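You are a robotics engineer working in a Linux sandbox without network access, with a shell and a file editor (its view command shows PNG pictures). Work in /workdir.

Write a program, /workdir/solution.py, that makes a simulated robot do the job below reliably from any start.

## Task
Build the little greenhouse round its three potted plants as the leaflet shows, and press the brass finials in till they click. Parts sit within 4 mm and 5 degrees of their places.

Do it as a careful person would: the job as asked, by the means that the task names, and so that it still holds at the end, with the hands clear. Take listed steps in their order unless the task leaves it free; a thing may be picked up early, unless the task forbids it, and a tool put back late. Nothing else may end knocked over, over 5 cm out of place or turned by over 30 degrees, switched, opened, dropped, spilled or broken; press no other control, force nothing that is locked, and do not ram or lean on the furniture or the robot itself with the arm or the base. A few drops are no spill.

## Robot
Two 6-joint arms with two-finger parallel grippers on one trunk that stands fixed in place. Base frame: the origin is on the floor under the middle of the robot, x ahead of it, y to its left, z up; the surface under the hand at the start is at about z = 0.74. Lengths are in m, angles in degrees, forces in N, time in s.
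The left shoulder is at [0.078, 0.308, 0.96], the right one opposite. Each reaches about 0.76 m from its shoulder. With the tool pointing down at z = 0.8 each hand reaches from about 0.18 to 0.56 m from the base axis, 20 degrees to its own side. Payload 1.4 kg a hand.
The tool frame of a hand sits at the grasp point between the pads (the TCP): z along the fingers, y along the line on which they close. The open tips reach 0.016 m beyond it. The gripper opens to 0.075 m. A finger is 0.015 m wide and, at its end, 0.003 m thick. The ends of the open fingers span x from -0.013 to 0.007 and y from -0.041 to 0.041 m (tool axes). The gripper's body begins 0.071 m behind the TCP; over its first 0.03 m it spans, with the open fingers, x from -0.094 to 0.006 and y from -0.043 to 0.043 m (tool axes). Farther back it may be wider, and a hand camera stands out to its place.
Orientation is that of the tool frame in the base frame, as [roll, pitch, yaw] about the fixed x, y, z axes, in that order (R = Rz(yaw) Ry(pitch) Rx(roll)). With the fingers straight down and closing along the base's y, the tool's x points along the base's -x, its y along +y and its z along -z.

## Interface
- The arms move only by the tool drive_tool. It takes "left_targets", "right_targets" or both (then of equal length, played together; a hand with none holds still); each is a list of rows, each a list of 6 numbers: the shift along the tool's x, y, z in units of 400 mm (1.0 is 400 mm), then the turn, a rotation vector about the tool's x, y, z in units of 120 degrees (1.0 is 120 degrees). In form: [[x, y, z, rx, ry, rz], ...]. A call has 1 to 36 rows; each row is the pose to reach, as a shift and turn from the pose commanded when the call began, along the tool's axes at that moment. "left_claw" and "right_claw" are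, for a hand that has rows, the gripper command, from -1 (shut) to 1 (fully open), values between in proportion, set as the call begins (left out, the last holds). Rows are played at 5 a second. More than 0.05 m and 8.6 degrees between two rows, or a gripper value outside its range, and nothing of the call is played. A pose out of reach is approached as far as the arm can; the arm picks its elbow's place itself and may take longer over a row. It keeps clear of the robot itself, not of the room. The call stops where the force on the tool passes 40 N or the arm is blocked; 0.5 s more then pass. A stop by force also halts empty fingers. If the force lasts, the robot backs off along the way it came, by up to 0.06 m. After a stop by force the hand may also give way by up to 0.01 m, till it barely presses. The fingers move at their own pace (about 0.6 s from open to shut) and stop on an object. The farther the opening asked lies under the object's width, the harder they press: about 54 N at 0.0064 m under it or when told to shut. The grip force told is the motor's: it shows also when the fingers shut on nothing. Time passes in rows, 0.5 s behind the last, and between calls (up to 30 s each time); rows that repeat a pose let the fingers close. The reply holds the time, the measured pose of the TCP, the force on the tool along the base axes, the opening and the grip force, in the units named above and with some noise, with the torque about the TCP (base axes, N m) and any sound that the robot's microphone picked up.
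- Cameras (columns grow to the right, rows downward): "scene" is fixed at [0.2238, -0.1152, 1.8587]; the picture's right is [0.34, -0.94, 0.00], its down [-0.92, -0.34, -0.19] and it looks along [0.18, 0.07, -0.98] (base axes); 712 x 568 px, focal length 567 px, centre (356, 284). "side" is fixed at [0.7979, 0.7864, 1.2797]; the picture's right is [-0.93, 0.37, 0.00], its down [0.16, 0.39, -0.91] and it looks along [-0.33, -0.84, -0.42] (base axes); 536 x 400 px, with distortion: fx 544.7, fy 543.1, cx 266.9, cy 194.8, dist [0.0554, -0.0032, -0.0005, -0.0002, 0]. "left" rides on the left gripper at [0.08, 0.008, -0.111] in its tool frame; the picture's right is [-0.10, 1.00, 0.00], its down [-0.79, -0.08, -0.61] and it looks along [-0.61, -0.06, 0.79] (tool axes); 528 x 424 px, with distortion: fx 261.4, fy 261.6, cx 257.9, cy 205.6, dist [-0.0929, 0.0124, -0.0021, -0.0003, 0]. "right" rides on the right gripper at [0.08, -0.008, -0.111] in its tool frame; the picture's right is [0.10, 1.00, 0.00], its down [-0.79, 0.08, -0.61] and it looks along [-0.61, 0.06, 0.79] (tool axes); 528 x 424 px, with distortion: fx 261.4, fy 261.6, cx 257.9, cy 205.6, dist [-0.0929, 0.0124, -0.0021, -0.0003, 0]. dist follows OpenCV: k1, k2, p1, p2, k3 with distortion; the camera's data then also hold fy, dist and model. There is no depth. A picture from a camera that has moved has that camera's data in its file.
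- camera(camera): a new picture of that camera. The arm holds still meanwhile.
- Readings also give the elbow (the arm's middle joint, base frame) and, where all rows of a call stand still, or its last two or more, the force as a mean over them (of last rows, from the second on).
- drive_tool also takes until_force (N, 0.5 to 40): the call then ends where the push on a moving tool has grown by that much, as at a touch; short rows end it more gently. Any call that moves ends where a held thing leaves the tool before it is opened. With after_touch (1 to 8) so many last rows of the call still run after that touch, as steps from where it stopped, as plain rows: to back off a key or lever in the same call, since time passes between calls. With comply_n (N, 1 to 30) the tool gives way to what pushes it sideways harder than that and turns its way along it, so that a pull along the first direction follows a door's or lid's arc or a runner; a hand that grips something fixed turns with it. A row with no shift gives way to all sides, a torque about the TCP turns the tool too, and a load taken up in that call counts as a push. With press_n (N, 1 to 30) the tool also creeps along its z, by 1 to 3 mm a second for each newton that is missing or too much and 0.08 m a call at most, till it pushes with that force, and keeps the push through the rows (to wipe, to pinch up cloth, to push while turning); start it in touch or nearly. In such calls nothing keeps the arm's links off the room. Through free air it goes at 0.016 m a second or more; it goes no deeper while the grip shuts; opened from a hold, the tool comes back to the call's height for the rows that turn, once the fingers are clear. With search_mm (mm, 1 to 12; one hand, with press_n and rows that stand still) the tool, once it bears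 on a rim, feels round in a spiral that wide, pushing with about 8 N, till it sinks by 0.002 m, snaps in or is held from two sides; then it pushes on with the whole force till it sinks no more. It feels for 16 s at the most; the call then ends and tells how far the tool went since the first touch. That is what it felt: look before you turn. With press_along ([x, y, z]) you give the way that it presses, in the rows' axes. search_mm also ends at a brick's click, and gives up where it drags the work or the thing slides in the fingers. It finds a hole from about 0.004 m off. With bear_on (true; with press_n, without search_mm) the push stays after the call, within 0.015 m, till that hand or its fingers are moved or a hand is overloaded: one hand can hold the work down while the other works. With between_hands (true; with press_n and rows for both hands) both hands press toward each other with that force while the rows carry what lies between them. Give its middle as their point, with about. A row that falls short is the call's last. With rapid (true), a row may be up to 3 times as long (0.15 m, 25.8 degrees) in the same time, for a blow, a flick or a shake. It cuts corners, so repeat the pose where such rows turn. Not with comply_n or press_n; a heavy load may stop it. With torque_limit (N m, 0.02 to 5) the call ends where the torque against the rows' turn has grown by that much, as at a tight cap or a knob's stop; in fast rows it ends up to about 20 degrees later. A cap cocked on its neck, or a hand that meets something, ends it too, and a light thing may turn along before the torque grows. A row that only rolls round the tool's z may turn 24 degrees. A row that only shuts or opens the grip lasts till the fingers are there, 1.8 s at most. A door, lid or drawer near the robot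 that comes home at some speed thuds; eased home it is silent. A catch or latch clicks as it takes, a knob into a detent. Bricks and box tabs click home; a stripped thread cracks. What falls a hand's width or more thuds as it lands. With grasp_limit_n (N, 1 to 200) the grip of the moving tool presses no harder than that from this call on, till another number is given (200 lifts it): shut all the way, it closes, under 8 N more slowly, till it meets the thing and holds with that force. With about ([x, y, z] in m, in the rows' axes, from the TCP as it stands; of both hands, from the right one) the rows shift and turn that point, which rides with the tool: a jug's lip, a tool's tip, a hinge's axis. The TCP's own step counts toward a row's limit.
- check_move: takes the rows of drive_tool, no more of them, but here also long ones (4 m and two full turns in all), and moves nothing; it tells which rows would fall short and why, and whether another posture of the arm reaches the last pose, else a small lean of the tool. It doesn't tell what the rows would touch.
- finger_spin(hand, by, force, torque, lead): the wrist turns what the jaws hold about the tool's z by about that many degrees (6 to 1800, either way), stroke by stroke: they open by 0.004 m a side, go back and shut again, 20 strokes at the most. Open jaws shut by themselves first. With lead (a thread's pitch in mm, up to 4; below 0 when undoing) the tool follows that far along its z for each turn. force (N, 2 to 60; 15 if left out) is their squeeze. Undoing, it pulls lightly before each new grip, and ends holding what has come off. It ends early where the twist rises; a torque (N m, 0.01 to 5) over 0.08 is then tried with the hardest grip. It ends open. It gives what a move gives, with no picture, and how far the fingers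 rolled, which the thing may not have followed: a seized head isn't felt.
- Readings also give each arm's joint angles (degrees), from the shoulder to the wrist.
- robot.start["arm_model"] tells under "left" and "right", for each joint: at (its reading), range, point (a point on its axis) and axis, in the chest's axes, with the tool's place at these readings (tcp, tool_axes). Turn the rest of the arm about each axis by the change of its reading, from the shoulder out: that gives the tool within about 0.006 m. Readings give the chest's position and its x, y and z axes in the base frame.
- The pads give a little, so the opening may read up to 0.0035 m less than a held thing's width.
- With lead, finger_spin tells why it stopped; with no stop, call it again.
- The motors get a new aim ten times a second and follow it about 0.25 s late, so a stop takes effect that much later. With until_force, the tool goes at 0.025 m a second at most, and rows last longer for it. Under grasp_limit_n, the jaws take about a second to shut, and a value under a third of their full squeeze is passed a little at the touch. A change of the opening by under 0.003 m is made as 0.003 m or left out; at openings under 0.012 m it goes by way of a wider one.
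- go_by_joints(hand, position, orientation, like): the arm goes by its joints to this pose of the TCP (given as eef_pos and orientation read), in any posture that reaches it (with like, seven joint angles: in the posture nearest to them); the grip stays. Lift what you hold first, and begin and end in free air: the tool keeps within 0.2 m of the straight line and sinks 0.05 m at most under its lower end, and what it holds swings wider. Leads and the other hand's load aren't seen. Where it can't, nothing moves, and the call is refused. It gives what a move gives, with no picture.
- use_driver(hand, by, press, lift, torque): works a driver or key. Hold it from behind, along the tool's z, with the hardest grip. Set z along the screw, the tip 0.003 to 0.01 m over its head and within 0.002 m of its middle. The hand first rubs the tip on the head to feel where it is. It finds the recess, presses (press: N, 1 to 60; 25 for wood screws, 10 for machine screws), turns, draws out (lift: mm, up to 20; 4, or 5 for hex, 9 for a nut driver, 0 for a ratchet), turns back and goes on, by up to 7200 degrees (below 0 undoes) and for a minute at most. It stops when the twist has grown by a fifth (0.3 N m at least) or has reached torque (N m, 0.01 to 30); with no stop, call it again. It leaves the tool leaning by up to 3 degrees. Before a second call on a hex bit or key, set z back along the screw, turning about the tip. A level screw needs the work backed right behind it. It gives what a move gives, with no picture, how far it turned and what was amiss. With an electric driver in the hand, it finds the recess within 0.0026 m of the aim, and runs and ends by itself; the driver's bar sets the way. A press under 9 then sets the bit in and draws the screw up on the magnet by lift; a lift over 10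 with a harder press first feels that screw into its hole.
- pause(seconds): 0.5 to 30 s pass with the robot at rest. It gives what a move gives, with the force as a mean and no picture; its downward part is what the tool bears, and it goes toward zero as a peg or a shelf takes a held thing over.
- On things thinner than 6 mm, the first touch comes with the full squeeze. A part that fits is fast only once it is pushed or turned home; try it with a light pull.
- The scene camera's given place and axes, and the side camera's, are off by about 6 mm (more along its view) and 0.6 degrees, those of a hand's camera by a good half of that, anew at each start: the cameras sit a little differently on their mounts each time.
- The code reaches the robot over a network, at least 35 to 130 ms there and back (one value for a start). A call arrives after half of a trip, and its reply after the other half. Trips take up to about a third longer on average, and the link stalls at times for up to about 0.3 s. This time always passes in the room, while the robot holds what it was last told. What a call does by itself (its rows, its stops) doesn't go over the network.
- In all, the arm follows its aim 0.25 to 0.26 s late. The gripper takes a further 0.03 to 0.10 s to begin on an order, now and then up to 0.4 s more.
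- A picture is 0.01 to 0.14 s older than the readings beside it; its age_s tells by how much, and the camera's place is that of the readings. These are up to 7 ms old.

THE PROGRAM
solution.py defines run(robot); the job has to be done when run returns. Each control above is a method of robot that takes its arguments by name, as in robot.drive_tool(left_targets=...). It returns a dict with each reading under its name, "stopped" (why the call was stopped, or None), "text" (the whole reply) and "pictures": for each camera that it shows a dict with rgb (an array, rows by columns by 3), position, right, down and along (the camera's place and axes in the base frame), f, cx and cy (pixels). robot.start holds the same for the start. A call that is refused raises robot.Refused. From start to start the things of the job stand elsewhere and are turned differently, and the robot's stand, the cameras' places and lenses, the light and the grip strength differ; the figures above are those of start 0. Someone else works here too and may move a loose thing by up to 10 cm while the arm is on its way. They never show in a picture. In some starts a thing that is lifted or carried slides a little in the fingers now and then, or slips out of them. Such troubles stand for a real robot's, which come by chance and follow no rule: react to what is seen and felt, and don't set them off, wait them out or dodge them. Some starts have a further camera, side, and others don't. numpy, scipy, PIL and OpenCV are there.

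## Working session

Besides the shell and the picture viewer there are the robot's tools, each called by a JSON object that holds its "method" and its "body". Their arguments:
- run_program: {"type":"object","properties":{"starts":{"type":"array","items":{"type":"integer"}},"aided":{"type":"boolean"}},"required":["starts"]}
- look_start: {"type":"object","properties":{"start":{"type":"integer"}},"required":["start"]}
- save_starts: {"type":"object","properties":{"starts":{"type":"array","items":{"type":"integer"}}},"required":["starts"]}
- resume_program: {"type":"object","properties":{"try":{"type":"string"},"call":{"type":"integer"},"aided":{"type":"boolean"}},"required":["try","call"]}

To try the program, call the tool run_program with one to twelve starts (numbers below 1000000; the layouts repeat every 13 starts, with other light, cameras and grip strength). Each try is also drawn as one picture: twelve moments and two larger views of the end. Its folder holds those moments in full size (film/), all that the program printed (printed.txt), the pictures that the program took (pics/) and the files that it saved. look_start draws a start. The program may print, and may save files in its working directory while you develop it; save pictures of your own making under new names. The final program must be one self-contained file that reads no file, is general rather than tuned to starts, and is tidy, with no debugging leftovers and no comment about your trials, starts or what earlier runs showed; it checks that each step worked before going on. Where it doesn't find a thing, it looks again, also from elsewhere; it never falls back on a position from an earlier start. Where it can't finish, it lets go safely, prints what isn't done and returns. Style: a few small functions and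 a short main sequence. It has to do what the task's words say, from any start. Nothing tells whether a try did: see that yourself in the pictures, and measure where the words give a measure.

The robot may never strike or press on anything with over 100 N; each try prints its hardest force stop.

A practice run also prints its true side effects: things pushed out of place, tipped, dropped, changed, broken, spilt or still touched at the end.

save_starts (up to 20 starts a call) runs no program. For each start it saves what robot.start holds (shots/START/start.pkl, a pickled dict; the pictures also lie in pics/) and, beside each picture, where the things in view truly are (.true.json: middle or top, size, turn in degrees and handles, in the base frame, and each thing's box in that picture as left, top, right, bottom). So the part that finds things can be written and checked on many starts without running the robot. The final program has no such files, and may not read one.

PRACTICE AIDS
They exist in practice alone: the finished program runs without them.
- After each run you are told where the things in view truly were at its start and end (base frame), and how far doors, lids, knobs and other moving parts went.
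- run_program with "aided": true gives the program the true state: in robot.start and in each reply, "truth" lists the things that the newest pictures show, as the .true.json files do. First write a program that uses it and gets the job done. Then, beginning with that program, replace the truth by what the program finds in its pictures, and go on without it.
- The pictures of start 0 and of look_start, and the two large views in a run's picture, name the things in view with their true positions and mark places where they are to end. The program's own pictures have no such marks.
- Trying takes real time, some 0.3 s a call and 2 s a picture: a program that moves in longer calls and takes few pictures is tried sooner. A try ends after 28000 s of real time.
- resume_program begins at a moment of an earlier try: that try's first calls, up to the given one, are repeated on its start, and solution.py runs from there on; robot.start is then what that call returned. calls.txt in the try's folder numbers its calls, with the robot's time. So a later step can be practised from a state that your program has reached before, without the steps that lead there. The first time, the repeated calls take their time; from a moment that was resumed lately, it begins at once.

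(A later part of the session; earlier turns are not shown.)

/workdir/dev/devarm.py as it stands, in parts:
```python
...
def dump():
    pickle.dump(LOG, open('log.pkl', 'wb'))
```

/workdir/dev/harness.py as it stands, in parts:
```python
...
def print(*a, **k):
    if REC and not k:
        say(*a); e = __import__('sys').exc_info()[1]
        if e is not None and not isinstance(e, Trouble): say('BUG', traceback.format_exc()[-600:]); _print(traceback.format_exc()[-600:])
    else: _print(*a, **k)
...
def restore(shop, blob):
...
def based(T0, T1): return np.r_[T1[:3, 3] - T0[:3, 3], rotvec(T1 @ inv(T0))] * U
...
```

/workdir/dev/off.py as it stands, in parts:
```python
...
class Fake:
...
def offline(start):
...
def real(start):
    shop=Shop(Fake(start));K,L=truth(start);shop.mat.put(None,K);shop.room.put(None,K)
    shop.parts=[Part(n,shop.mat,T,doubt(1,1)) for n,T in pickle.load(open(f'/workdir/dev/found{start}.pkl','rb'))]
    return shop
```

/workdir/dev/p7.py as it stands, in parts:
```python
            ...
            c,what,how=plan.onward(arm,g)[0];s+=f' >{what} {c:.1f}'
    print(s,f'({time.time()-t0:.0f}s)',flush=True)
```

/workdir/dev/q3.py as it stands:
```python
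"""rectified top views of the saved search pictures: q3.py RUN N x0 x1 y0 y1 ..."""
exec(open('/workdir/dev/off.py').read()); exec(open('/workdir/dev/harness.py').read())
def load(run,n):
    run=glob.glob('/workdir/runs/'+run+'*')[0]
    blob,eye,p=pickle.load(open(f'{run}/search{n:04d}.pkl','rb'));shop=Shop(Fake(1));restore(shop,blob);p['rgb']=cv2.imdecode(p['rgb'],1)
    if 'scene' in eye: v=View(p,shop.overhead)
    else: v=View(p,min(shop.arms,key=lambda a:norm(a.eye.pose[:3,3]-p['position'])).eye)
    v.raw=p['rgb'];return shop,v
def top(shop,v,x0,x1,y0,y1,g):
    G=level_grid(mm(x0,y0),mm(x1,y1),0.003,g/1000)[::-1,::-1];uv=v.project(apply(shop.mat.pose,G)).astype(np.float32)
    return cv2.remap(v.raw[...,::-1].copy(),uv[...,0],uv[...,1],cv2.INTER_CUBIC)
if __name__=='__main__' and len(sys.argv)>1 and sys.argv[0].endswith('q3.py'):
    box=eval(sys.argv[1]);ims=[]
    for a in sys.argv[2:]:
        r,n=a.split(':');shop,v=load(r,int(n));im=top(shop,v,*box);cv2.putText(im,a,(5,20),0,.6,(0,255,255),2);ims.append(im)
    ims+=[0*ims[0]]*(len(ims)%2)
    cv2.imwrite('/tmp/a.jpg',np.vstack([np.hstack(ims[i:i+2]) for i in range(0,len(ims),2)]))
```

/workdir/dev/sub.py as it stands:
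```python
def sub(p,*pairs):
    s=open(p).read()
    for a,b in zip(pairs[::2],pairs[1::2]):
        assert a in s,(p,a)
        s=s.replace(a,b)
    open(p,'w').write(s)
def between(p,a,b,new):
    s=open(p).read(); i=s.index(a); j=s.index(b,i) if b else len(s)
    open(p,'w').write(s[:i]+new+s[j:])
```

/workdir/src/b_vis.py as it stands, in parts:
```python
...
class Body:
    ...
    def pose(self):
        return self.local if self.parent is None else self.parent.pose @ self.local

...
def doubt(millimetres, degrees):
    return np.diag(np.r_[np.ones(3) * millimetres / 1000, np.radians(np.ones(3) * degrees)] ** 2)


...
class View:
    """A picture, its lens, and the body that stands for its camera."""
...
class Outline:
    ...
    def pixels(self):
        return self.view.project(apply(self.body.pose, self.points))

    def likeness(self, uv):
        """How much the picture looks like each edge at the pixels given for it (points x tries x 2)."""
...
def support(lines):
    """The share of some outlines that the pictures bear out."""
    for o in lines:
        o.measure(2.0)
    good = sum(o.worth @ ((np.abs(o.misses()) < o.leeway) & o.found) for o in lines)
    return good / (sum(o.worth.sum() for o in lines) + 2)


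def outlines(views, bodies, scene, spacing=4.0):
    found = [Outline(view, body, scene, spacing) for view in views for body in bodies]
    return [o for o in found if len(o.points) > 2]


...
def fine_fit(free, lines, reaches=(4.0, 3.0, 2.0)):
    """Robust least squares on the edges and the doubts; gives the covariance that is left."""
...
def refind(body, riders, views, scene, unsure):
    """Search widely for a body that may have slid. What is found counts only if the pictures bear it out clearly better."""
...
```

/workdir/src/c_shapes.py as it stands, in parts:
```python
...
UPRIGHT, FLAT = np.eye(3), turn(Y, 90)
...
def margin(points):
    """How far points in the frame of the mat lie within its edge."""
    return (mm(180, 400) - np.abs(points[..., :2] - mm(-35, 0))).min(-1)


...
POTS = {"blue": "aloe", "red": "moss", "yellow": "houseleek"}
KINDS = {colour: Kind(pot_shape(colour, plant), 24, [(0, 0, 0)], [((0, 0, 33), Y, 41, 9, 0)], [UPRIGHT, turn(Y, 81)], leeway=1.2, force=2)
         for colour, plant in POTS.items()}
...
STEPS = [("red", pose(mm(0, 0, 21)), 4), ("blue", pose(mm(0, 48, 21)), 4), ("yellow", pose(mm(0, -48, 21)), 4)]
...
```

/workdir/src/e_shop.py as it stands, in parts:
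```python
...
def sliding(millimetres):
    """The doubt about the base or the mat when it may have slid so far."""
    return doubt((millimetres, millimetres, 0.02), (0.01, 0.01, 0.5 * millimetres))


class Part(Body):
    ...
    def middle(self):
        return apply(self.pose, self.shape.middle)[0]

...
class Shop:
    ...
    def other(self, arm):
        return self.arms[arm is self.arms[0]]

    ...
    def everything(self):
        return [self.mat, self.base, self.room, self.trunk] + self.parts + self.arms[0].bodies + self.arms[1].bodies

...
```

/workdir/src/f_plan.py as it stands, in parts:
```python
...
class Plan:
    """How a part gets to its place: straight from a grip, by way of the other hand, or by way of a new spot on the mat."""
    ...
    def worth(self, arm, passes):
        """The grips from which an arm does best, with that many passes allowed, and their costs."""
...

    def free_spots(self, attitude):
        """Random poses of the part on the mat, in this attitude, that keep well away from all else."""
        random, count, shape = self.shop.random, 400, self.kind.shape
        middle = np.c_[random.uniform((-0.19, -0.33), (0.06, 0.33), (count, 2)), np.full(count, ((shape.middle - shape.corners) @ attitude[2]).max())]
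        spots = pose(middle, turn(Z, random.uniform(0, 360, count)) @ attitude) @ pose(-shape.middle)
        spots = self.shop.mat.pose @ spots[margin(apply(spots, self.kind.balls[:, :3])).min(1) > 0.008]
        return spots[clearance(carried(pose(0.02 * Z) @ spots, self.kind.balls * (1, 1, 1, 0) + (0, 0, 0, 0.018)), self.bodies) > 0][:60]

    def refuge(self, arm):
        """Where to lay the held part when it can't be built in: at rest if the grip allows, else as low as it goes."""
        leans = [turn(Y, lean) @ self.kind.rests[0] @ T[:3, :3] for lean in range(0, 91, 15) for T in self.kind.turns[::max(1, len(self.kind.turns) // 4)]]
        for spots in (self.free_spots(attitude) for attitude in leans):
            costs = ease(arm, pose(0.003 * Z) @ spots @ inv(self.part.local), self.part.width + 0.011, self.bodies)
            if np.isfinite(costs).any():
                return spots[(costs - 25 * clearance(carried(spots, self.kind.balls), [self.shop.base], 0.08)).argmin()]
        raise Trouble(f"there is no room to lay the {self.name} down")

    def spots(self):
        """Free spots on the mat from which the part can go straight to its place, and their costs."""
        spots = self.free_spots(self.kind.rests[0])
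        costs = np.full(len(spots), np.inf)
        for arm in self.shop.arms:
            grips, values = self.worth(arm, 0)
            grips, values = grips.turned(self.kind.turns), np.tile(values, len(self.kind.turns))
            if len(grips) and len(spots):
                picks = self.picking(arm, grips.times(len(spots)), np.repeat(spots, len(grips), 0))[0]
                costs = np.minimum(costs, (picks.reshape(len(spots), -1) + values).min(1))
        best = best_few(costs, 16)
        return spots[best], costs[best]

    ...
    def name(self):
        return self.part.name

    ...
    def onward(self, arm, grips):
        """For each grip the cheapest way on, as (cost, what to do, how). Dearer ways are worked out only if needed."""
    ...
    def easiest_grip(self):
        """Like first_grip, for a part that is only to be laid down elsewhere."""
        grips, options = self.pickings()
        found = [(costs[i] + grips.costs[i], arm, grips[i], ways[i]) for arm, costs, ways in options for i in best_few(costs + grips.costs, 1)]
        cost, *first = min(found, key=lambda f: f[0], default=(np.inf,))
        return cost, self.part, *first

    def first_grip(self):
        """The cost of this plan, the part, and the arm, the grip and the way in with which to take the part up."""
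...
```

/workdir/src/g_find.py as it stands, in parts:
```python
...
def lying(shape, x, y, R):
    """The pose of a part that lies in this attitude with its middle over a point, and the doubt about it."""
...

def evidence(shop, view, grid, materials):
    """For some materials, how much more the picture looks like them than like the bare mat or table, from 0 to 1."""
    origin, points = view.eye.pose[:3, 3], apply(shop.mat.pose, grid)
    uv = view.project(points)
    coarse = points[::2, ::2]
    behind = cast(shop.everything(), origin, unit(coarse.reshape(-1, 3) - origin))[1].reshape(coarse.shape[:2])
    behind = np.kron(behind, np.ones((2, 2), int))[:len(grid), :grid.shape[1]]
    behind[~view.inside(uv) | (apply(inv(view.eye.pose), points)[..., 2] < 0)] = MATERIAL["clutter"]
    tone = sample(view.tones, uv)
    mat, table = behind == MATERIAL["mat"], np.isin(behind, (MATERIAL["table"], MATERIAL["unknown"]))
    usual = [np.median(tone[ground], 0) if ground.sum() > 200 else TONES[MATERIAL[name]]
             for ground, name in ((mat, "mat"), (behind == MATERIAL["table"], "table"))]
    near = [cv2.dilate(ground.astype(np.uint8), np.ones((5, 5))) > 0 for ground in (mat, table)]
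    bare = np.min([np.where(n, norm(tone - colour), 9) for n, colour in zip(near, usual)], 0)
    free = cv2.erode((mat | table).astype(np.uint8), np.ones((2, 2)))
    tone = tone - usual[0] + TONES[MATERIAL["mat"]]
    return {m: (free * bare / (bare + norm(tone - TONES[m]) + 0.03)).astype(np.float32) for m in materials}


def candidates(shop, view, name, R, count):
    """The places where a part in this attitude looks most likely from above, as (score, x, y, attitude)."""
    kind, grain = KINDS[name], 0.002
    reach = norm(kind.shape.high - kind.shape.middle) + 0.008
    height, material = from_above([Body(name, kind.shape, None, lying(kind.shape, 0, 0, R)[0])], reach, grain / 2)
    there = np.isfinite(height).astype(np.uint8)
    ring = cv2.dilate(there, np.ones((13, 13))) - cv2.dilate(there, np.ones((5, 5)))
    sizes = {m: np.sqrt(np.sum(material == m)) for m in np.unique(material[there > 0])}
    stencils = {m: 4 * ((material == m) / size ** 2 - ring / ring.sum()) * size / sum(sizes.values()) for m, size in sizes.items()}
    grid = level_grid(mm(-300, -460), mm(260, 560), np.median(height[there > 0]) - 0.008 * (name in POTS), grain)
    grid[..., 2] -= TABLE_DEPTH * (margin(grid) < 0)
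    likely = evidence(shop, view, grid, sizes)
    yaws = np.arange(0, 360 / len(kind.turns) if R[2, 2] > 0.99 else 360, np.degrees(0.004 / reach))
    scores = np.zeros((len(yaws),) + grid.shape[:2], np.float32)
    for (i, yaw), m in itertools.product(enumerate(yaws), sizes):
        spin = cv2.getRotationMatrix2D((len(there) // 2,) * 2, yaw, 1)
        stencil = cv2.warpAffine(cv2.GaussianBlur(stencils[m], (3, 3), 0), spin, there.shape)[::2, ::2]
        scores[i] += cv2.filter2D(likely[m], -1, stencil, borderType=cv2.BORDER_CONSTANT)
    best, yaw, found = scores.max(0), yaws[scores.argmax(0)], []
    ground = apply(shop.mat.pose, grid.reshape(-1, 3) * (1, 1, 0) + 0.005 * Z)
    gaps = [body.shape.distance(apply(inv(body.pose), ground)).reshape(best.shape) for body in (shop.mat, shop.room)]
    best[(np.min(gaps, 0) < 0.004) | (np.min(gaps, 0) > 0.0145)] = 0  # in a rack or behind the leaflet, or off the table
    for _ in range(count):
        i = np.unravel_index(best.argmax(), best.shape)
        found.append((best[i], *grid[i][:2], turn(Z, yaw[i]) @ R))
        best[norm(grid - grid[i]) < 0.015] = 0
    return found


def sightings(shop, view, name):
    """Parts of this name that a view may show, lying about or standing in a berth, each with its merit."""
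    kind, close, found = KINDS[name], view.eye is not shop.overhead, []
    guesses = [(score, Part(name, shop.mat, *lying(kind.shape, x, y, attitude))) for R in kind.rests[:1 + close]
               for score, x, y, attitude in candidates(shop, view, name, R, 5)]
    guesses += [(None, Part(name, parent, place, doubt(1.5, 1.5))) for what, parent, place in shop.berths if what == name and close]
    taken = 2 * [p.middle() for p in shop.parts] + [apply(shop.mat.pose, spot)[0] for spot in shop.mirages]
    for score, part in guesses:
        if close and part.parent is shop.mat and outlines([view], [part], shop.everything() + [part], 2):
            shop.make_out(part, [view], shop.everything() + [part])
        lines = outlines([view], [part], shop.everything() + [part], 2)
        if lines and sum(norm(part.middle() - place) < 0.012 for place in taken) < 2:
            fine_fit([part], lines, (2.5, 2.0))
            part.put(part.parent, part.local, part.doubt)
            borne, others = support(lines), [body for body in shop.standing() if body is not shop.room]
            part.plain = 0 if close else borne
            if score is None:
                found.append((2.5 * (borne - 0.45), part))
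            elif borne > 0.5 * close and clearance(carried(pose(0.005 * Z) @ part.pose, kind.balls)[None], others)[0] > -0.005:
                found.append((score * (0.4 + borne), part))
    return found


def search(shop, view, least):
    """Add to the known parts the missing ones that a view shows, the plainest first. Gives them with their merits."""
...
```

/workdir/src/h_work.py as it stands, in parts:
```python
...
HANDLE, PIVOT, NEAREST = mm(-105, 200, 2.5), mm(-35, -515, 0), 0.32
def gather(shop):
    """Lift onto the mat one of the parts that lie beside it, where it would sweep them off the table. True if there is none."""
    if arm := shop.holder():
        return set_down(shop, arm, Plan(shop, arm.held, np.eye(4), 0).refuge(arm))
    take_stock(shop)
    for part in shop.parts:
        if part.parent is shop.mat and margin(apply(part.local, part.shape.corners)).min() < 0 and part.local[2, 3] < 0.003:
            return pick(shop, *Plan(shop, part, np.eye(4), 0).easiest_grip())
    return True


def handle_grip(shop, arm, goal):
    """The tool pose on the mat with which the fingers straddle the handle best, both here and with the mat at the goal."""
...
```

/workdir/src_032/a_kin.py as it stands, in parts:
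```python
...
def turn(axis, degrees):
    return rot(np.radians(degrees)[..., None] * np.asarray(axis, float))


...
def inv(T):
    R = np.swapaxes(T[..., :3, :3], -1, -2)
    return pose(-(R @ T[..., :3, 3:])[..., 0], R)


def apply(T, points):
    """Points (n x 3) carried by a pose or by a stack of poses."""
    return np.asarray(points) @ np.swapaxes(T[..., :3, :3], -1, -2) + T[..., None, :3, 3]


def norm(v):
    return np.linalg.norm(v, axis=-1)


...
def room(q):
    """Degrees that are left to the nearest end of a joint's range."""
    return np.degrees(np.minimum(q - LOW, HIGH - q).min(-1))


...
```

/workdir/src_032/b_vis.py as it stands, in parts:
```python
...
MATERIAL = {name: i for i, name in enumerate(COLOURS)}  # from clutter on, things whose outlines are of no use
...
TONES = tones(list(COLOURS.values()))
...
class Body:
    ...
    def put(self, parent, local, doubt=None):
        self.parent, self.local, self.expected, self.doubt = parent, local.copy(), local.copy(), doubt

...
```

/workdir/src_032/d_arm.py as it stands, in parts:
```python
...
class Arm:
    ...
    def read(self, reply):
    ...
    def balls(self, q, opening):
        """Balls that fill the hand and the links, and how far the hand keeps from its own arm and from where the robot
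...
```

View /tmp/a.jpg

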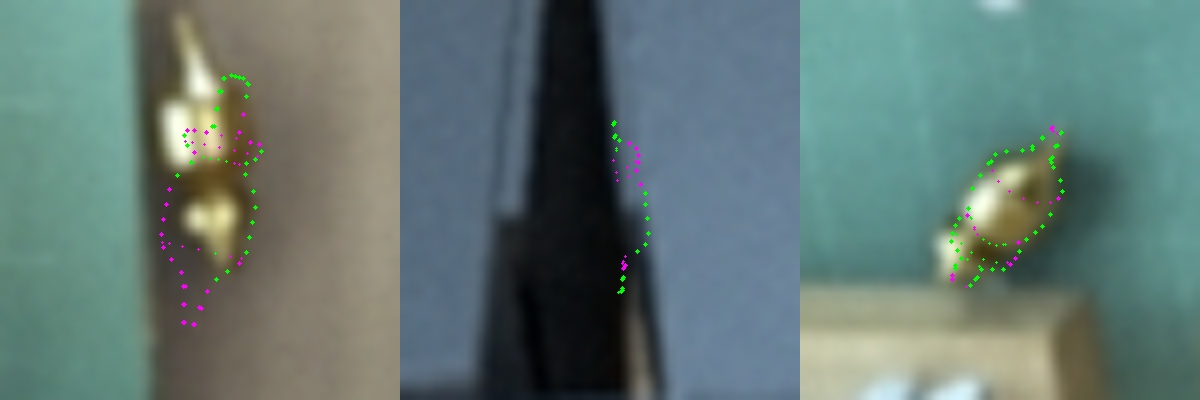

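```bash
cd /workdir; cat > dev/q7.py <<'E'
exec(open('/workdir/dev/q3.py').read().split("if __name__")[0])
shop,v=load('032_start51',43);kind=KINDS['finial'];res=[]
for x,y,yaw in itertools.product((-226,-224,-222),(192,195,198,201),(70,77,84,-110,-103,-96)):
    part=Part('finial',shop.mat,*lying(kind.shape,x/1000,y/1000,turn(Z,float(yaw))@FLAT));sc=shop.everything()+[part]
    L=outlines([v],[part],sc,2);lk=sum(o.likeness(o.pixels()[:,None])[:,0]@o.worth for o in L)/sum(o.worth.sum() for o in L);fine_fit([part],L,(2.5,2.));L=outlines([v],[part],sc,2);res.append((support(L),lk,x,y,yaw,(apply(part.local,kind.shape.middle)[0]*1000).round()))
for r in sorted(res,key=lambda r:-r[0])[:5]+sorted(res,key=lambda r:-r[1])[:3]: print('%.2f %.3f'%r[:2],*r[2:])
print(candidates(shop,v,'finial',FLAT,1)[0][:3])
E
python dev/q7.py
```

```text
0.45 0.264 -226 195 77 [-224.  195.   -3.]
0.44 0.335 -224 198 -110 [-224.  197.   -3.]
0.44 0.297 -224 195 77 [-224.  195.   -3.]
0.41 0.154 -222 195 77 [-224.  195.   -3.]
0.40 0.262 -222 201 70 [-223.  200.   -3.]
0.44 0.335 -224 198 -110 [-224.  197.   -3.]
0.39 0.311 -226 192 84 [-226.  193.   -3.]
0.39 0.300 -224 195 70 [-224.  195.   -3.]
(np.float32(0.34246933), np.float64(-0.22399999999999992), np.float64(0.19400000000000056))
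```

```bash
cd /workdir; cat > dev/q8.py <<'E'
exec(open('/workdir/dev/q3.py').read().split("if __name__")[0])
import os
TRUE={'032_start47':[(-235,213),(-161,331)],'032_start51':[(-224,197),(-91,331)]}
if len(sys.argv)>1: exec(open(sys.argv[1]).read())
for run in ('032_start47','032_start51','031_start28','031_start29','031_start26','032_start42','032_start39','030_start10','030_start7'):
    fs=sorted(glob.glob(f'/workdir/runs/{run}/search00*.pkl'));s=''
    for f in fs[:14]:
        shop,v=load(run,int(f[-8:-4]));shop.mirages=[];shop.parts=[p for p in shop.parts if p.name!='finial']
        for m,p in sightings(shop,v,'finial'):
            if m>.18:
                b=support(outlines([v],[p],shop.everything()+[p],2));c=apply(p.local,p.shape.middle)[0]*1000
                s+=f' {f[-6:-4]}{v.eye.name[0]}({c[0]:.0f},{c[1]:.0f})m{m*100:.0f}b{b*100:.0f}'
    if fs: print(run,s)
E
ls runs | grep "^03[012]" | tr '\n' ' '; sed -i 's/elif borne > 0.5 \* close/elif borne > 0.35 * close/' src/g_find.py; python dev/q8.py
```

```text
030_start14 030_start18 030_start22 030_start24 031_start26 031_start27 031_start28 031_start29 032_start39 032_start42 032_start47 032_start51 032_start47  08s(-161,332)m49b76 08s(-66,-224)m31b48 08s(-185,-250)m28b47 08s(-234,212)m31b65 08s(-266,552)m20b23 39s(-161,332)m49b77 39s(-266,552)m20b24 39s(-234,213)m28b56 43e(-161,331)m66b82 43e(-235,213)m34b62 47e(-161,331)m65b82 47e(-160,331)m29b80 51e(-161,331)m66b84 51e(-161,331)m28b84 55e(-159,332)m61b73 55e(-234,213)m24b62 59e(20,428)m23b51 63e(-161,331)m55b74 63e(-237,214)m30b57 67e(70,427)m24b48 67e(51,-185)m26b66 71e(-30,-104)m24b50 71e(89,-189)m29b66 83e(-56,-405)m19b47
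032_start51  08s(-90,332)m53b63 08s(-158,-226)m35b46 08s(-76,-231)m37b54 08s(-157,115)m36b58 08s(-223,195)m30b65 39s(-90,332)m52b60 39s(-223,195)m29b60 43e(-91,331)m59b71 43e(-224,194)m29b44 43e(-230,390)m27b58 47e(-158,146)m27b65 51e(-91,331)m60b69 55e(-91,331)m55b61 59e(-92,331)m59b72 59e(-224,198)m27b50 59e(-225,194)m20b39 63e(-91,331)m62b78 63e(98,416)m20b38 63e(13,412)m22b44 67e(-90,331)m64b74 67e(-222,194)m28b60 71e(144,-111)m21b42 73e(-157,146)m27b56 73e(-220,-18)m21b54 77e(-257,-5)m22b38 77e(-169,139)m26b65 85e(-173,168)m31b60 85e(-178,184)m28b65
031_start28  08s(-18,-207)m38b55 08s(-114,-306)m32b40 08s(-242,296)m33b52 08s(-174,454)m31b48 08s(-196,-44)m31b55 39s(-243,296)m34b55 39s(-174,454)m32b51 39s(-221,-158)m19b21 43e(-242,294)m36b62 43e(-111,199)m22b57 47e(-172,455)m38b64 51e(-172,455)m41b67
031_start29  08s(-120,324)m55b66 08s(-18,150)m58b82 08s(-64,-224)m34b44 08s(-160,-224)m33b47 08s(-164,-75)m32b57
031_start26  08s(-78,332)m54b70 08s(-199,254)m39b58 08s(-65,-225)m36b50 08s(-22,306)m32b51 08s(-132,-67)m33b62 39s(-78,333)m52b61 39s(-199,254)m37b49 39s(-207,-216)m23b45 43e(-207,-213)m27b36
032_start42  08s(-18,150)m59b82 08s(-122,326)m61b84 08s(-65,-224)m34b49 08s(-160,-224)m32b45 08s(-153,-54)m31b66 39s(-18,150)m59b81 39s(-122,326)m61b85 39s(-194,218)m24b51 39s(-194,248)m19b36 43e(-18,149)m67b76 43e(-122,327)m64b81 43e(-200,209)m20b45 43e(-200,434)m22b50 43e(-192,232)m21b52
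032_start39  08s(-200,253)m41b52 08s(-80,330)m42b65 08s(-64,-225)m36b52 08s(-206,-212)m30b46 08s(-138,-88)m33b61 39s(-201,253)m42b49 39s(-80,330)m42b64 39s(-206,-212)m30b46 47e(-205,-223)m56b68 47e(-113,-103)m25b86 51e(-85,331)m37b57 51e(153,408)m29b42 51e(-200,258)m31b57 55e(-71,337)m42b51 55e(-199,253)m46b68 55e(150,94)m23b49 55e(148,218)m19b43 59e(-79,331)m45b51 59e(-202,251)m48b65 63e(-80,331)m63b74 63e(-80,331)m22b76 67e(-82,329)m50b55 67e(-200,253)m46b66
```

```bash
cd /workdir; cat > /tmp/v1.py <<'E'
src=open('/workdir/src/g_find.py').read();i=src.index('def evidence');j=src.index('def candidates');e=src[i:j]
e=e[:e.index('    bare = np.min')]+'''    free = cv2.erode((mat | table).astype(np.uint8), np.ones((2, 2)))
    out={}
    for m in materials:
        w=(W,1,1) if m==MATERIAL['brass'] else (1,1,1)
        bare = np.min([np.where(n, norm((tone - colour)*w), 9) for n, colour in zip(near, usual)], 0)
        d=norm((tone - usual[0] + TONES[MATERIAL["mat"]] - TONES[m])*w)
        out[m]=(free*(bare/(bare+d+.03) if m!=MATERIAL['brass'] else bare**2/(bare**2+d**2+C**2)*np.exp(-(d/D)**2))).astype(np.float32)
    return out
'''
W,C,D=eval(os.environ['P']);exec(e)
E
sed -i "s/if m>.18:/if m>.15 and f[-6:-4]!='08':/; s/for run in (.*):/for run in ('032_start47','032_start51','031_start28','032_start42'):/" dev/q8.py; for p in "(.25,.05,.35)" "(.25,.04,.6)"; do P=$p python dev/q8.py /tmp/v1.py; echo; done
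```

```text
032_start47  39s(-235,214)m53b67 39s(-160,333)m51b78 39s(-266,552)m28b37 39s(-266,460)m18b34 39s(-266,516)m21b43 43e(-235,213)m70b68 43e(-161,331)m79b82 47e(-161,331)m79b82 51e(-161,331)m84b84 51e(-262,500)m18b36 51e(-161,332)m21b81 55e(-159,332)m69b73 55e(-234,213)m58b62 59e(17,421)m16b43 63e(-161,331)m64b74 63e(-237,214)m51b57 67e(70,421)m21b42 67e(-50,216)m18b9 87e(-39,-421)m23b37
032_start51  39s(-90,333)m50b47 39s(-238,-41)m30b21 39s(-225,194)m40b52 39s(-248,-52)m23b21 39s(-243,-68)m18b28 43e(-91,331)m75b71 43e(-225,194)m42b47 43e(-89,332)m22b65 47e(-220,-14)m32b55 47e(-262,-22)m26b38 51e(-91,331)m76b69 51e(-87,335)m26b58 55e(-91,331)m72b61 59e(-92,331)m72b72 59e(-225,194)m50b51 59e(-89,332)m21b46 59e(-93,329)m23b72 63e(-91,331)m72b78 63e(-89,332)m17b58 67e(-90,331)m67b74 67e(-220,190)m52b51 67e(-263,162)m26b38 73e(-220,-18)m32b52 73e(-262,-21)m28b39 73e(-220,-3)m23b38 77e(-223,184)m47b63 77e(-245,-25)m29b36 77e(-250,-18)m31b49 77e(-96,322)m21b44 81e(-250,57)m22b35 85e(-224,176)m34b38
031_start28  39s(-174,454)m46b51 39s(-243,296)m41b55 43e(-242,294)m61b62 47e(-172,455)m63b64 51e(-173,454)m70b63
032_start42  39s(-18,150)m63b81 39s(-122,326)m66b85 39s(-199,217)m28b51 39s(-222,228)m18b21 43e(-18,149)m84b76 43e(-122,327)m84b81 43e(-193,234)m24b49 43e(-192,217)m23b53

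032_start47  39s(-160,333)m63b78 39s(-235,214)m57b67 39s(-266,552)m30b37 39s(-266,516)m22b43 39s(-266,460)m20b34 43e(-161,331)m89b82 43e(-235,213)m72b68 47e(-161,331)m88b82 51e(-161,331)m92b84 51e(-262,500)m19b36 51e(-161,332)m25b81 55e(-159,332)m79b73 55e(-234,213)m63b62 59e(17,421)m17b43 63e(-161,331)m73b74 63e(-237,214)m57b57 67e(70,421)m24b42 67e(-51,203)m22b40 87e(-39,-421)m25b37
032_start51  39s(-90,333)m56b47 39s(-238,-41)m31b21 39s(-225,194)m44b52 39s(-248,-52)m24b21 39s(-243,-68)m20b28 43e(-91,331)m84b71 43e(-225,194)m45b47 43e(-89,332)m25b65 47e(-220,-16)m33b49 47e(-262,-22)m25b38 51e(-91,331)m83b69 51e(-90,332)m32b73 55e(-91,331)m79b61 59e(-92,331)m79b72 59e(-225,194)m53b51 59e(-89,332)m23b46 59e(-93,329)m24b72 63e(-91,331)m81b78 67e(-90,331)m77b74 67e(-220,190)m54b51 67e(-263,162)m27b38 71e(144,-111)m17b42 71e(-2,-112)m22b71 73e(-220,-18)m36b52 73e(-262,-20)m25b36 73e(-220,0)m24b30 77e(-223,184)m47b63 77e(-250,-18)m35b49 77e(-96,322)m27b44 81e(-250,57)m26b35 85e(-224,176)m36b38 85e(-174,172)m33b60
031_start28  39s(-174,454)m49b51 39s(-243,296)m44b55 43e(-242,294)m67b62 43e(-111,200)m15b35 43e(-241,295)m15b53 47e(-172,455)m68b64 47e(-171,455)m17b51 51e(-173,454)m75b63
032_start42  39s(-18,150)m75b81 39s(-122,326)m79b85 39s(-199,217)m36b51 39s(-222,230)m23b24 39s(-198,249)m23b42 43e(-18,149)m92b76 43e(-122,327)m92b81 43e(-196,239)m31b48 43e(-192,217)m30b53
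```

```bash
cd /workdir; cat > /tmp/e2.py <<'E'
exec(open('/workdir/dev/sub.py').read())
between('/workdir/src/g_find.py','    bare = np.min([np.where(n','def candidates','''    free, found = cv2.erode((mat | table).astype(np.uint8), np.ones((2, 2))), {}
    for m in materials:
        glinting = m == MATERIAL["brass"]
        weights = (0.25 if glinting else 1, 1, 1)
        bare = np.min([np.where(n, norm((tone - colour) * weights), 9) for n, colour in zip(near, usual)], 0)
        off = norm((tone - usual[0] + TONES[MATERIAL["mat"]] - TONES[m]) * weights)
        share = 0.8 * bare ** 2 / (bare ** 2 + off ** 2 + 0.0025) * np.exp(-8 * off ** 2) if glinting else bare / (bare + off + 0.03)
        found[m] = (free * share).astype(np.float32)
    return found


''')
sub('/workdir/src/g_find.py','elif borne > 0.35 * close','elif borne > (0.4 if name == "finial" else 0.5) * close',
 'taken = 2 * [p.middle()','taken = 2 * [p.middle()')
E
python /tmp/e2.py; cat > dev/q9.py <<'E'
exec(open('/workdir/dev/q3.py').read().split("if __name__")[0])
seen=set()
for f in sorted(glob.glob('/workdir/runs/0[23]*/search0008.pkl'),reverse=True):
    run=f.split('/')[-2];k=int(run.split('start')[1])
    if k in seen: continue
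    seen.add(k)
    try: shop,v=load(run,8)
    except Exception as e: continue
    F=search(shop,v,.1);print(k%13,run,' '.join(f'{p.name[:2]}{m*100:.0f}'+('(%.0f,%.0f)'%tuple(apply(p.local,p.shape.middle)[0,:2]*1000) if p.name=='finial' or m<.3 else '') for m,p in F))
E
python dev/q9.py | sort -n
```

```text
0 029_start13 ea69 ri70 ro44 ro29(-209,-215) ye56 re37 bl35 fi43(-198,253) fi40(-80,330)
0 031_start26 ea57 ri59 ro51 ro21(-208,-215) ye57 re52 bl39 fi48(-81,332) fi39(-202,252)
0 032_start39 ea62 ri69 ro45 ro29(-209,-215) ye55 re31 bl30(-132,65) fi54(-201,253) fi48(-78,332)
0 035_start0 ea61 ri60 ro54 ro33 ye57 re45 bl38 fi54(-79,331) fi52(-200,252)
1 030_start14 ea69 ri55 ro47 ro42 ye53 bl44 re35 fi54(-18,324) fi44(-199,289)
1 031_start27 ea63 ri65 ro51 ro48 ye62 re53 bl46 fi57(-199,288) fi49(-18,324)
1 035_start1 ea59 ri51 ro55 ro54 ye53 bl43 re41 fi59(-79,160) fi38(-197,58)
2 029_start15 ea33 ri64 ro57 ro54 re55 ye47 bl41 fi55(-172,456) fi34(-242,292)
2 031_start28 ea34 ri57 ro51 ro50 re46 bl36 ye33 fi35(-174,454) fi31(-242,296)
3 031_start29 ea41 ri69 ro45 ro43 ye57 bl39 re34 fi52(-122,326) fi46(-18,150)
3 032_start42 ea52 ri60 ro60 ro58 ye59 bl48 re35 fi53(-122,326) fi51(-18,150)
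3 034_start3 ea44 ri61 ro50 ro47 ye59 bl48 re22(-210,226) fi65(-122,326) fi50(-17,152)
4 026_start4 ea61 ri61 ro62 ro40 re38 bl32 ye27(-212,176) fi51(-166,116) fi12(172,-414)
5 030_start18 ea48 ri53 ro52 ro25(-217,-219) bl43 re42 ye36 fi54(-185,116) fi33(-208,309)
7 034_start7 ea49 ri67 ro52 ro52 re54 ye40 bl36 fi55(-126,103) fi33(-229,198)
8 032_start47 ea52 ri73 ro50 ro37 ye43 re39 bl34 fi43(-235,214) fi41(-160,333)
9 030_start22 ea55 ri66 ro43 ro28(-161,-225) ye44 re34 bl27(-189,61) fi61(-197,260) fi56(-192,171)
9 035_start9 ea67 ri62 ro62 ro61 re49 bl45 ye45 fi67(-197,263) fi66(-195,170)
11 030_start24 ea66 ri53 ro57 ro49 ye59 re44 bl35 fi56(-79,160) fi46(-196,58)
11 035_start11 ea59 ri51 ro55 ro54 ye53 bl43 re41 fi59(-79,160) fi38(-197,58)
12 034_start51 ea64 ri56 ro57 ro56 re57 bl44 ye29(-234,-55) fi42(-90,333) fi32(-224,194)
```

```bash
cd /workdir; cat > dev/q2.py <<'E'
"""q2.py "(A,B)" "pulled options" layouts"""
exec(open('/workdir/dev/q3.py').read().split("if __name__")[0])
A,B=eval(sys.argv[1]);PU=eval(sys.argv[2])
def layout(k):
    cache=f'/workdir/dev/lay{k}.pkl'
    if not os.path.exists(cache):
        fs=[f for f in sorted(glob.glob('/workdir/runs/0[23]*/search0008.pkl'),reverse=True) if int(f.split('/')[-2].split('start')[1])%13==k]
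        if fs:
            blob,eye,p=pickle.load(open(fs[0],'rb'));shop=Shop(Fake(1));restore(shop,blob);p['rgb']=cv2.imdecode(p['rgb'],1);search(shop,View(p,shop.overhead),.2)
        else:
            try: shop=real(k)
            except: shop=offline(k)
        pickle.dump([(p.name,p.local) for p in shop.parts],open(cache,'wb'))
    shop=offline(k);shop.parts=[Part(n,shop.mat,T,doubt(1,1)) for n,T in pickle.load(open(cache,'rb'))];return shop
if __name__=='__main__' and sys.argv[0].endswith('q2.py'):
 for start in map(int,sys.argv[3:]):
  for pulled in PU:
    shop=layout(start);K=shop.mat.pose;t0=time.time();s=f'L{start} {K[0,3]:.2f},{K[1,3]:.3f} p{pulled}'
    if pulled:
        for part in [p for p in shop.parts if p.name not in POTS and margin(apply(p.local,p.shape.corners)).min()<0 and p.local[2,3]<.003]:
            plan=Plan(shop,part,np.eye(4),0);c,_,arm,g,way=plan.easiest_grip();old=part.local;part.local=inv(g.poses[0]);part.width=g.widths[0]
            part.local=inv(K)@plan.refuge(arm);s+=f' [{part.name[:2]} {c:.1f}{arm.hand[0]} {part.local[0,3]*1000:.0f},{part.local[1,3]*1000:.0f}]'
        sw=np.degrees((apply(K,HANDLE)[0,0]-pulled)/(HANDLE-PIVOT)[1]);goal=K@pose(PIVOT,turn(Z,sw))@pose(-PIVOT)
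        for p in shop.parts:
            if p.name in POTS: p.put(shop.base,STEPS[list(POTS).index(p.name)][1],doubt(.5,.5));p.home=p.local
        g=handle_grip(shop,shop.arms[0],goal);shop.mat.put(None,goal);handle_grip(shop,shop.arms[0],K);s+=f' sw{sw:.0f}'
    for i,(name,place,depth) in enumerate(STEPS[:B]):
        res=[];some=[p for p in shop.parts if p.name==name and p.home is None]
        if not some: continue
        for part in some if i>=A else ():
            plan=Plan(shop,part,place,depth/1000)
            c,_,*g=plan.first_grip()
            if np.isfinite(c): res.append((c,part,plan,g))
        if i<A: part=some[0]
        elif not res: s+=f' FAIL-{name}';part=some[0]
        else:
            c,part,plan,(arm,g,way)=min(res,key=lambda r:r[0]);t=f' {name[:2]}{c:.1f}{arm.hand[0]}'
            for k in range(4):
                c,what,how=plan.onward(arm,g)[0];t+='>'*(what=='pass')+'P'*(what=='park')
                if what!='pass':break
                arm,g=shop.other(arm),how
            s+=t
        part.put(shop.base,place,doubt(.5,.5));part.home=place
    print(s,f'({time.time()-t0:.0f}s)',flush=True)
E
export OMP_NUM_THREADS=1; (timeout 550 python dev/q2.py "(11,19)" "(0,.32)" 0 1 2 3 4 5 6 > /tmp/o1 2>&1 &  timeout 550 python dev/q2.py "(11,19)" "(0,.32)" 7 8 9 10 11 12 > /tmp/o2 2>&1; wait); cat /tmp/o1 /tmp/o2
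```

```text
L0 0.56,-0.115 p0 ea2.6r ga0.9r ga1.4r ri13.8r> fi5.6l fi12.5lP ro8.4rP ro0.9r (5s)
L0 0.56,-0.115 p0.32 [ro 0.0r -154,-202] sw11 ea1.6r ga0.5r ga0.5r ri1.0r fi8.5l fi11.1lP ro3.4r ro0.5r (6s)
L1 0.46,-0.015 p0 ea1.9r ga0.9r ga1.0l ri3.2r fi5.2l fi10.2lP ro4.3l ro0.6r (6s)
L1 0.46,-0.015 p0.32 sw3 ea1.7r ga0.7r ga0.9r ri2.5r fi5.2l fi15.6lP ro2.7l ro0.6r (6s)
L2 0.51,-0.115 p0 ea6.3r ga0.5r ga0.9r ri7.4l fi8.3lP fi8.4rP ro6.4rP ro0.6r (6s)
L2 0.51,-0.115 p0.32 [ea 3.9r 28,-290] [ri 1.6l -176,-169] [fi 0.9l -169,124] [fi 1.0r -174,35] sw7 ea1.1r ga0.5r ga0.5r ri5.4r fi9.5lP fi10.4rP ro4.8r ro0.7r (8s)
L3 0.56,0.035 p0 ea3.4r ga3.2l ga1.0l ri12.5r> fi6.1l fi6.7l ro4.7l ro1.2r (4s)
L3 0.56,0.035 p0.32 [ea 1.0r 64,-214] [ri 0.1r -168,41] sw11 ea3.5r ga0.9r ga1.5r ri5.0r fi7.9lP fi9.7lP ro2.4l ro0.7r (6s)
L4 0.46,-0.065 p0 ea1.7r ga0.5r ga0.9r ri1.5r fi3.9r ro5.3rP ro0.7r (3s)
L4 0.46,-0.065 p0.32 [ro 0.2r -161,-167] sw3 ea1.7r ga0.5r ga0.7r ri1.2r fi4.7r ro4.1l ro0.6r (3s)
L5 0.51,-0.015 p0 ea2.3r ga1.0r ga0.9l ri5.7r fi3.6r fi5.7r ro7.9rP ro2.1r (4s)
Traceback (most recent call last):
  File "/workdir/dev/q2.py", line 22, in <module>
    part.local=inv(K)@plan.refuge(arm);s+=f' [{part.name[:2]} {c:.1f}{arm.hand[0]} {part.local[0,3]*1000:.0f},{part.local[1,3]*1000:.0f}]'
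                      ~~~~~~~~~~~^^^^^
  File "/workdir/src/f_plan.py", line 177, in refuge
    raise Trouble(f"there is no room to lay the {self.name} down")
Trouble: there is no room to lay the roof down
L7 0.56,-0.065 p0 ea3.2r ga0.9r ga2.3l ri11.0rP fi3.7r fi12.2rP ro9.4rP ro1.3r (5s)
L7 0.56,-0.065 p0.32 [ea 1.6r 24,-293] [fi 7.0r -190,28] sw11 ea1.1r ga0.5r ga0.7r ri1.1r fi5.3l fi4.5l ro3.1r ro0.6r (5s)
L8 0.51,-0.065 p0 ea2.0r ga0.7r ga1.4r ri1.7r fi4.2r fi7.1r ro6.8rP ro0.6r (4s)
L8 0.51,-0.065 p0.32 [ea 0.6r -104,-93] [ro 0.0r 49,-236] [fi 0.8r -168,76] sw7 ea1.5l ga0.5r ga0.7r ri1.0r fi3.4r fi20.5lP ro1.2r ro0.6r (4s)
L9 0.46,0.035 p0 ea2.1r ga1.3l ga2.7r ri4.5rP fi5.2l fi13.8lP ro2.8l ro0.8r (5s)
L9 0.46,0.035 p0.32 sw3 ea1.9r ga0.9r ga1.7r ri4.3rP fi7.4l fi27.3rP ro2.2l ro0.8r (6s)
L10 0.56,0.035 p0 ea3.3r ga3.2l ga1.0l ri12.6rP fi4.6l fi10.4l ro4.6l ro1.2r (3s)
L10 0.56,0.035 p0.32 [fi 10.9l -150,47] [fi 1.2l -169,118] sw11 ea2.2r ga0.9r ga1.5r ri4.7r fi3.5r fi6.0r ro2.4l ro0.7r (6s)
L11 0.51,0.035 p0 ea2.8r ga1.6l ga1.6l ri6.8rP fi6.2l fi4.8l ro3.5l ro1.0r (5s)
Traceback (most recent call last):
  File "/workdir/dev/q2.py", line 22, in <module>
    part.local=inv(K)@plan.refuge(arm);s+=f' [{part.name[:2]} {c:.1f}{arm.hand[0]} {part.local[0,3]*1000:.0f},{part.local[1,3]*1000:.0f}]'
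                      ~~~~~~~~~~~^^^^^
  File "/workdir/src/f_plan.py", line 177, in refuge
    raise Trouble(f"there is no room to lay the {self.name} down")
Trouble: there is no room to lay the ridge down
```

```bash
cd /workdir; cat > /tmp/e3.py <<'E'
exec(open('/workdir/dev/sub.py').read())
sub('/workdir/src/f_plan.py','random, count, shape = self.shop.random, 400, self.kind.shape','random, count, shape = self.shop.random, 2500, self.kind.shape',
 'random.uniform((-0.19, -0.33), (0.06, 0.33), (count, 2))','random.uniform((-0.19, -0.37), (0.1, 0.33), (count, 2))',
 'margin(apply(spots, self.kind.balls[:, :3])).min(1) > 0.008]','(margin(apply(spots, self.kind.balls[:, :3])).min(1) > 0) & (margin(middle) > 0.035)]',
 'self.bodies) > 0][:60]','self.bodies) > 0][:count]')
sub('/workdir/src/f_plan.py','''    def free_spots(self, attitude):''','''    def free_spots(self, attitude, most):''','self.bodies) > 0][:count]','self.bodies) > 0][:most]',
 'self.free_spots(attitude) for','self.free_spots(attitude, 300) for','self.free_spots(self.kind.rests[0])','self.free_spots(self.kind.rests[0], 80)')
sub('/workdir/src/h_work.py','margin(apply(part.local, part.shape.corners)).min() < 0 and part.local[2, 3] < 0.003','margin(apply(part.local, part.shape.middle))[0] < 0.01')
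sub('/workdir/dev/q2.py','margin(apply(p.local,p.shape.corners)).min()<0 and p.local[2,3]<.003','margin(apply(p.local,p.shape.middle))[0]<.01')
E
python /tmp/e3.py; export OMP_NUM_THREADS=1; (timeout 550 python dev/q2.py "(3,19)" "(.32,)" 0 2 3 5 6 7 8 10 11 12 > /tmp/o1 2>&1 &  timeout 550 python dev/q2.py "(3,19)" "(0,.335,.32)" 1 4 9 > /tmp/o2 2>&1; wait); cat /tmp/o1 /tmp/o2
cat > dev/q10.py <<'E'
exec(open('/workdir/dev/q3.py').read().split("if __name__")[0])
from PIL import Image
for run in ('035_start0','035_start9','034_start3','034_start7'):
    f=sorted(glob.glob(f'/workdir/runs/{run}/pics/*scene*.png'));out=run
    for g in (f[0],f[len(f)//2],f[-1]):
        shop,v=load(run,8);p=json.load(open(g[:-4]+'.json'));blob,eye,p=pickle.load(open(f'/workdir/runs/{run}/search0008.pkl','rb'));p['rgb']=np.array(Image.open(g).convert('RGB'));v=View(p,shop.overhead)
        for r in (6,20): refind(shop.mat,[shop.mat,shop.base]+shop.parts,[v],shop.everything(),sliding(r))
        out+=f' | {based(shop.room.pose,shop.mat.pose)[[0,1,5]].round(1)}'+' '.join('(%.0f,%.0f)'%tuple(apply(p.local,p.shape.middle)[0,:2]*1000) for m,p in search(shop,v,.3) if p.name=='finial')
    print(out)
E
python dev/q10.py
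```

```text
L0 0.56,-0.115 p0.32 [ro 0.0r -166,-248] sw11 po1.3r po3.3l po1.0l po0.7l wi4.9l wi2.4l na0.5r na1.4r ea1.6r ga0.5r ga0.5r ri1.0r fi8.5l fi11.7lP ro4.4r ro0.5r (17s)
L2 0.51,-0.115 p0.32 [ea 3.9r 60,-292] [ri 1.6l -65,128] [fi 0.9l -138,291] [fi 1.0r -83,-191] sw7 po1.5r po2.7l po1.1l po0.7l wi4.9l wi2.1l na0.6r na1.4r ea1.3r ga0.5r ga0.5r ri6.2l fi5.5r fi8.4rP ro4.8r ro0.7r (17s)
L3 0.56,0.035 p0.32 sw11 po1.8l po0.9l po0.6l po0.9l wi2.3l wi1.1l na4.4l na0.6l ea2.1r ga0.9r ga1.5r ri2.4r fi15.6lP fi11.8lP ro2.4l ro0.7r (15s)
L5 0.51,-0.015 p0.32 [ro 3.0l -165,-93] [fi 5.9l -193,18] sw7 po2.8l po0.9l po0.7l po0.9l wi3.1l wi1.3l na5.4l na0.7l ea1.8r ga0.7r ga0.9r ri1.4r fi6.1l fi10.6rP ro3.8l ro0.6r (16s)
L6 0.56,-0.015 p0.32 [ri 3.0r -150,-52] sw11 po3.0l po0.9l po0.8l po0.9l wi3.1l wi1.3l na5.9r na0.9l ea1.9r ga0.5r ga0.9r ri3.5l fi6.7r fi8.8l ro2.7l ro0.6r (15s)
L7 0.56,-0.065 p0.32 [fi 7.0r -76,-248] sw11 po3.5r po1.6l po0.9l po0.6l wi4.0l wi1.8l na1.6r na1.4l ea1.7r ga0.5r ga0.7r ri1.1r fi5.3l fi6.1r ro3.1r ro0.6r (14s)
L8 0.51,-0.065 p0.32 [fi 0.8r -178,45] sw7 po3.7r po1.4l po0.8l po0.6l wi3.8l wi1.5l na1.9r na1.1l ea1.8r ga0.5r ga0.7r ri1.0r fi7.8rP fi20.3lP ro4.5l ro0.6r (16s)
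L10 0.56,0.035 p0.32 [fi 10.9l -178,45] [fi 1.2l -146,-65] sw11 po1.8l po0.9l po0.6l po0.9l wi2.3l wi1.1l na4.4l na0.6l ea2.2r ga0.9r ga1.5r ri4.5rP fi5.0l fi6.8r ro2.4l ro0.7r (15s)
L11 0.51,0.035 p0.32 sw7 po1.6l po0.8l po0.6l po0.8l wi2.1l wi1.0l na3.2l na0.6l ea2.1r ga0.9r ga1.6r ri2.8r fi7.9r fi10.9l ro2.5l ro0.7r (16s)
L12 0.56,-0.015 p0.32 [fi 21.4r -9,-352] sw11 po3.0l po0.9l po0.8l po0.9l wi3.1l wi1.3l na5.9r na0.9l ea1.9r ga0.5r ga0.9r ri1.5r fi3.5r FAIL-finial ro3.0l ro0.6r (12s)
L1 0.46,-0.015 p0 po2.8l po0.9l po0.8l po0.7l wi4.8l wi4.6l na4.6l na0.7l ea1.9r ga0.9r ga1.0l ri3.2r fi5.2l fi9.5lP ro4.3l ro0.6r (16s)
L1 0.46,-0.015 p0.335 sw2 po3.0l po0.9l po0.7l po0.6l wi3.5l wi1.3l na4.5l na0.7l ea1.7r ga0.7r ga0.9r ri2.8r fi4.7l fi10.4lP ro2.9l ro0.6r (16s)
L1 0.46,-0.015 p0.32 sw3 po2.7l po0.9l po0.6l po0.8l wi2.9l wi1.1l na4.4l na0.5l ea1.7r ga0.7r ga0.9r ri2.5r fi5.2l fi20.9rP ro2.7l ro0.6r (17s)
L4 0.46,-0.065 p0 po6.8r po1.6l po0.9l po0.7l wi6.0l wi3.8l na3.4r na1.3l ea1.7r ga0.5r ga0.9r ri1.5r fi3.9r ro5.2rP ro0.7r (13s)
L4 0.46,-0.065 p0.335 sw2 po4.9r po1.4l po0.9l po0.6l wi4.6l wi1.6l na2.0r na1.0l ea1.7r ga0.5r ga0.7r ri1.3r fi4.2r ro5.2rP ro1.0r (14s)
L4 0.46,-0.065 p0.32 sw3 po3.9r po1.2l po0.8l po0.6l wi3.8l wi1.4l na1.9r na0.7l ea1.7r ga0.5r ga0.7r ri1.2r fi4.7r ro3.7l ro1.0r (13s)
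L9 0.46,0.035 p0 po1.5l po0.8l po0.7l po0.7l wi3.2l wi10.1l na2.4l na0.5l ea2.1r ga1.3l ga2.7r ri4.8rP fi5.2l fi14.2lP ro2.8l ro0.8r (14s)
L9 0.46,0.035 p0.335 sw2 po1.3l po0.7l po0.6l po0.6l wi2.7l wi1.1l na2.1l na0.5l ea2.0r ga1.3r ga2.3r ri4.4rP fi6.2l fi14.8lP ro2.7l ro0.8r (14s)
L9 0.46,0.035 p0.32 sw3 po1.0l po0.7l po0.6l po0.8l wi2.0l wi0.9l na1.9l na0.5l ea1.9r ga0.9r ga1.7r ri4.4rP fi7.4l fi16.3lP ro2.2l ro0.8r (16s)
035_start0 | [0. 0. 0.](-79,331) (-200,252) | [0. 0. 0.](-79,331) (-200,252) | [0. 0. 0.](-79,331) (-200,252)
035_start9 | [0. 0. 0.](-197,263) (-195,170) | [-2.7  0.5  0.3](-194,170) | [28.9 10.1 -4. ](-194,167)
034_start3 | [0. 0. 0.](-122,326) (-17,152) | [0. 0. 0.](-122,326) (-17,152) | [0. 0. 0.](-122,326) (-17,152)
034_start7 | [0. 0. 0.](-126,103) (-228,194) | [0. 0. 0.](-126,103) (-228,194) | [0. 0. 0.](-126,103) (-229,198)
```

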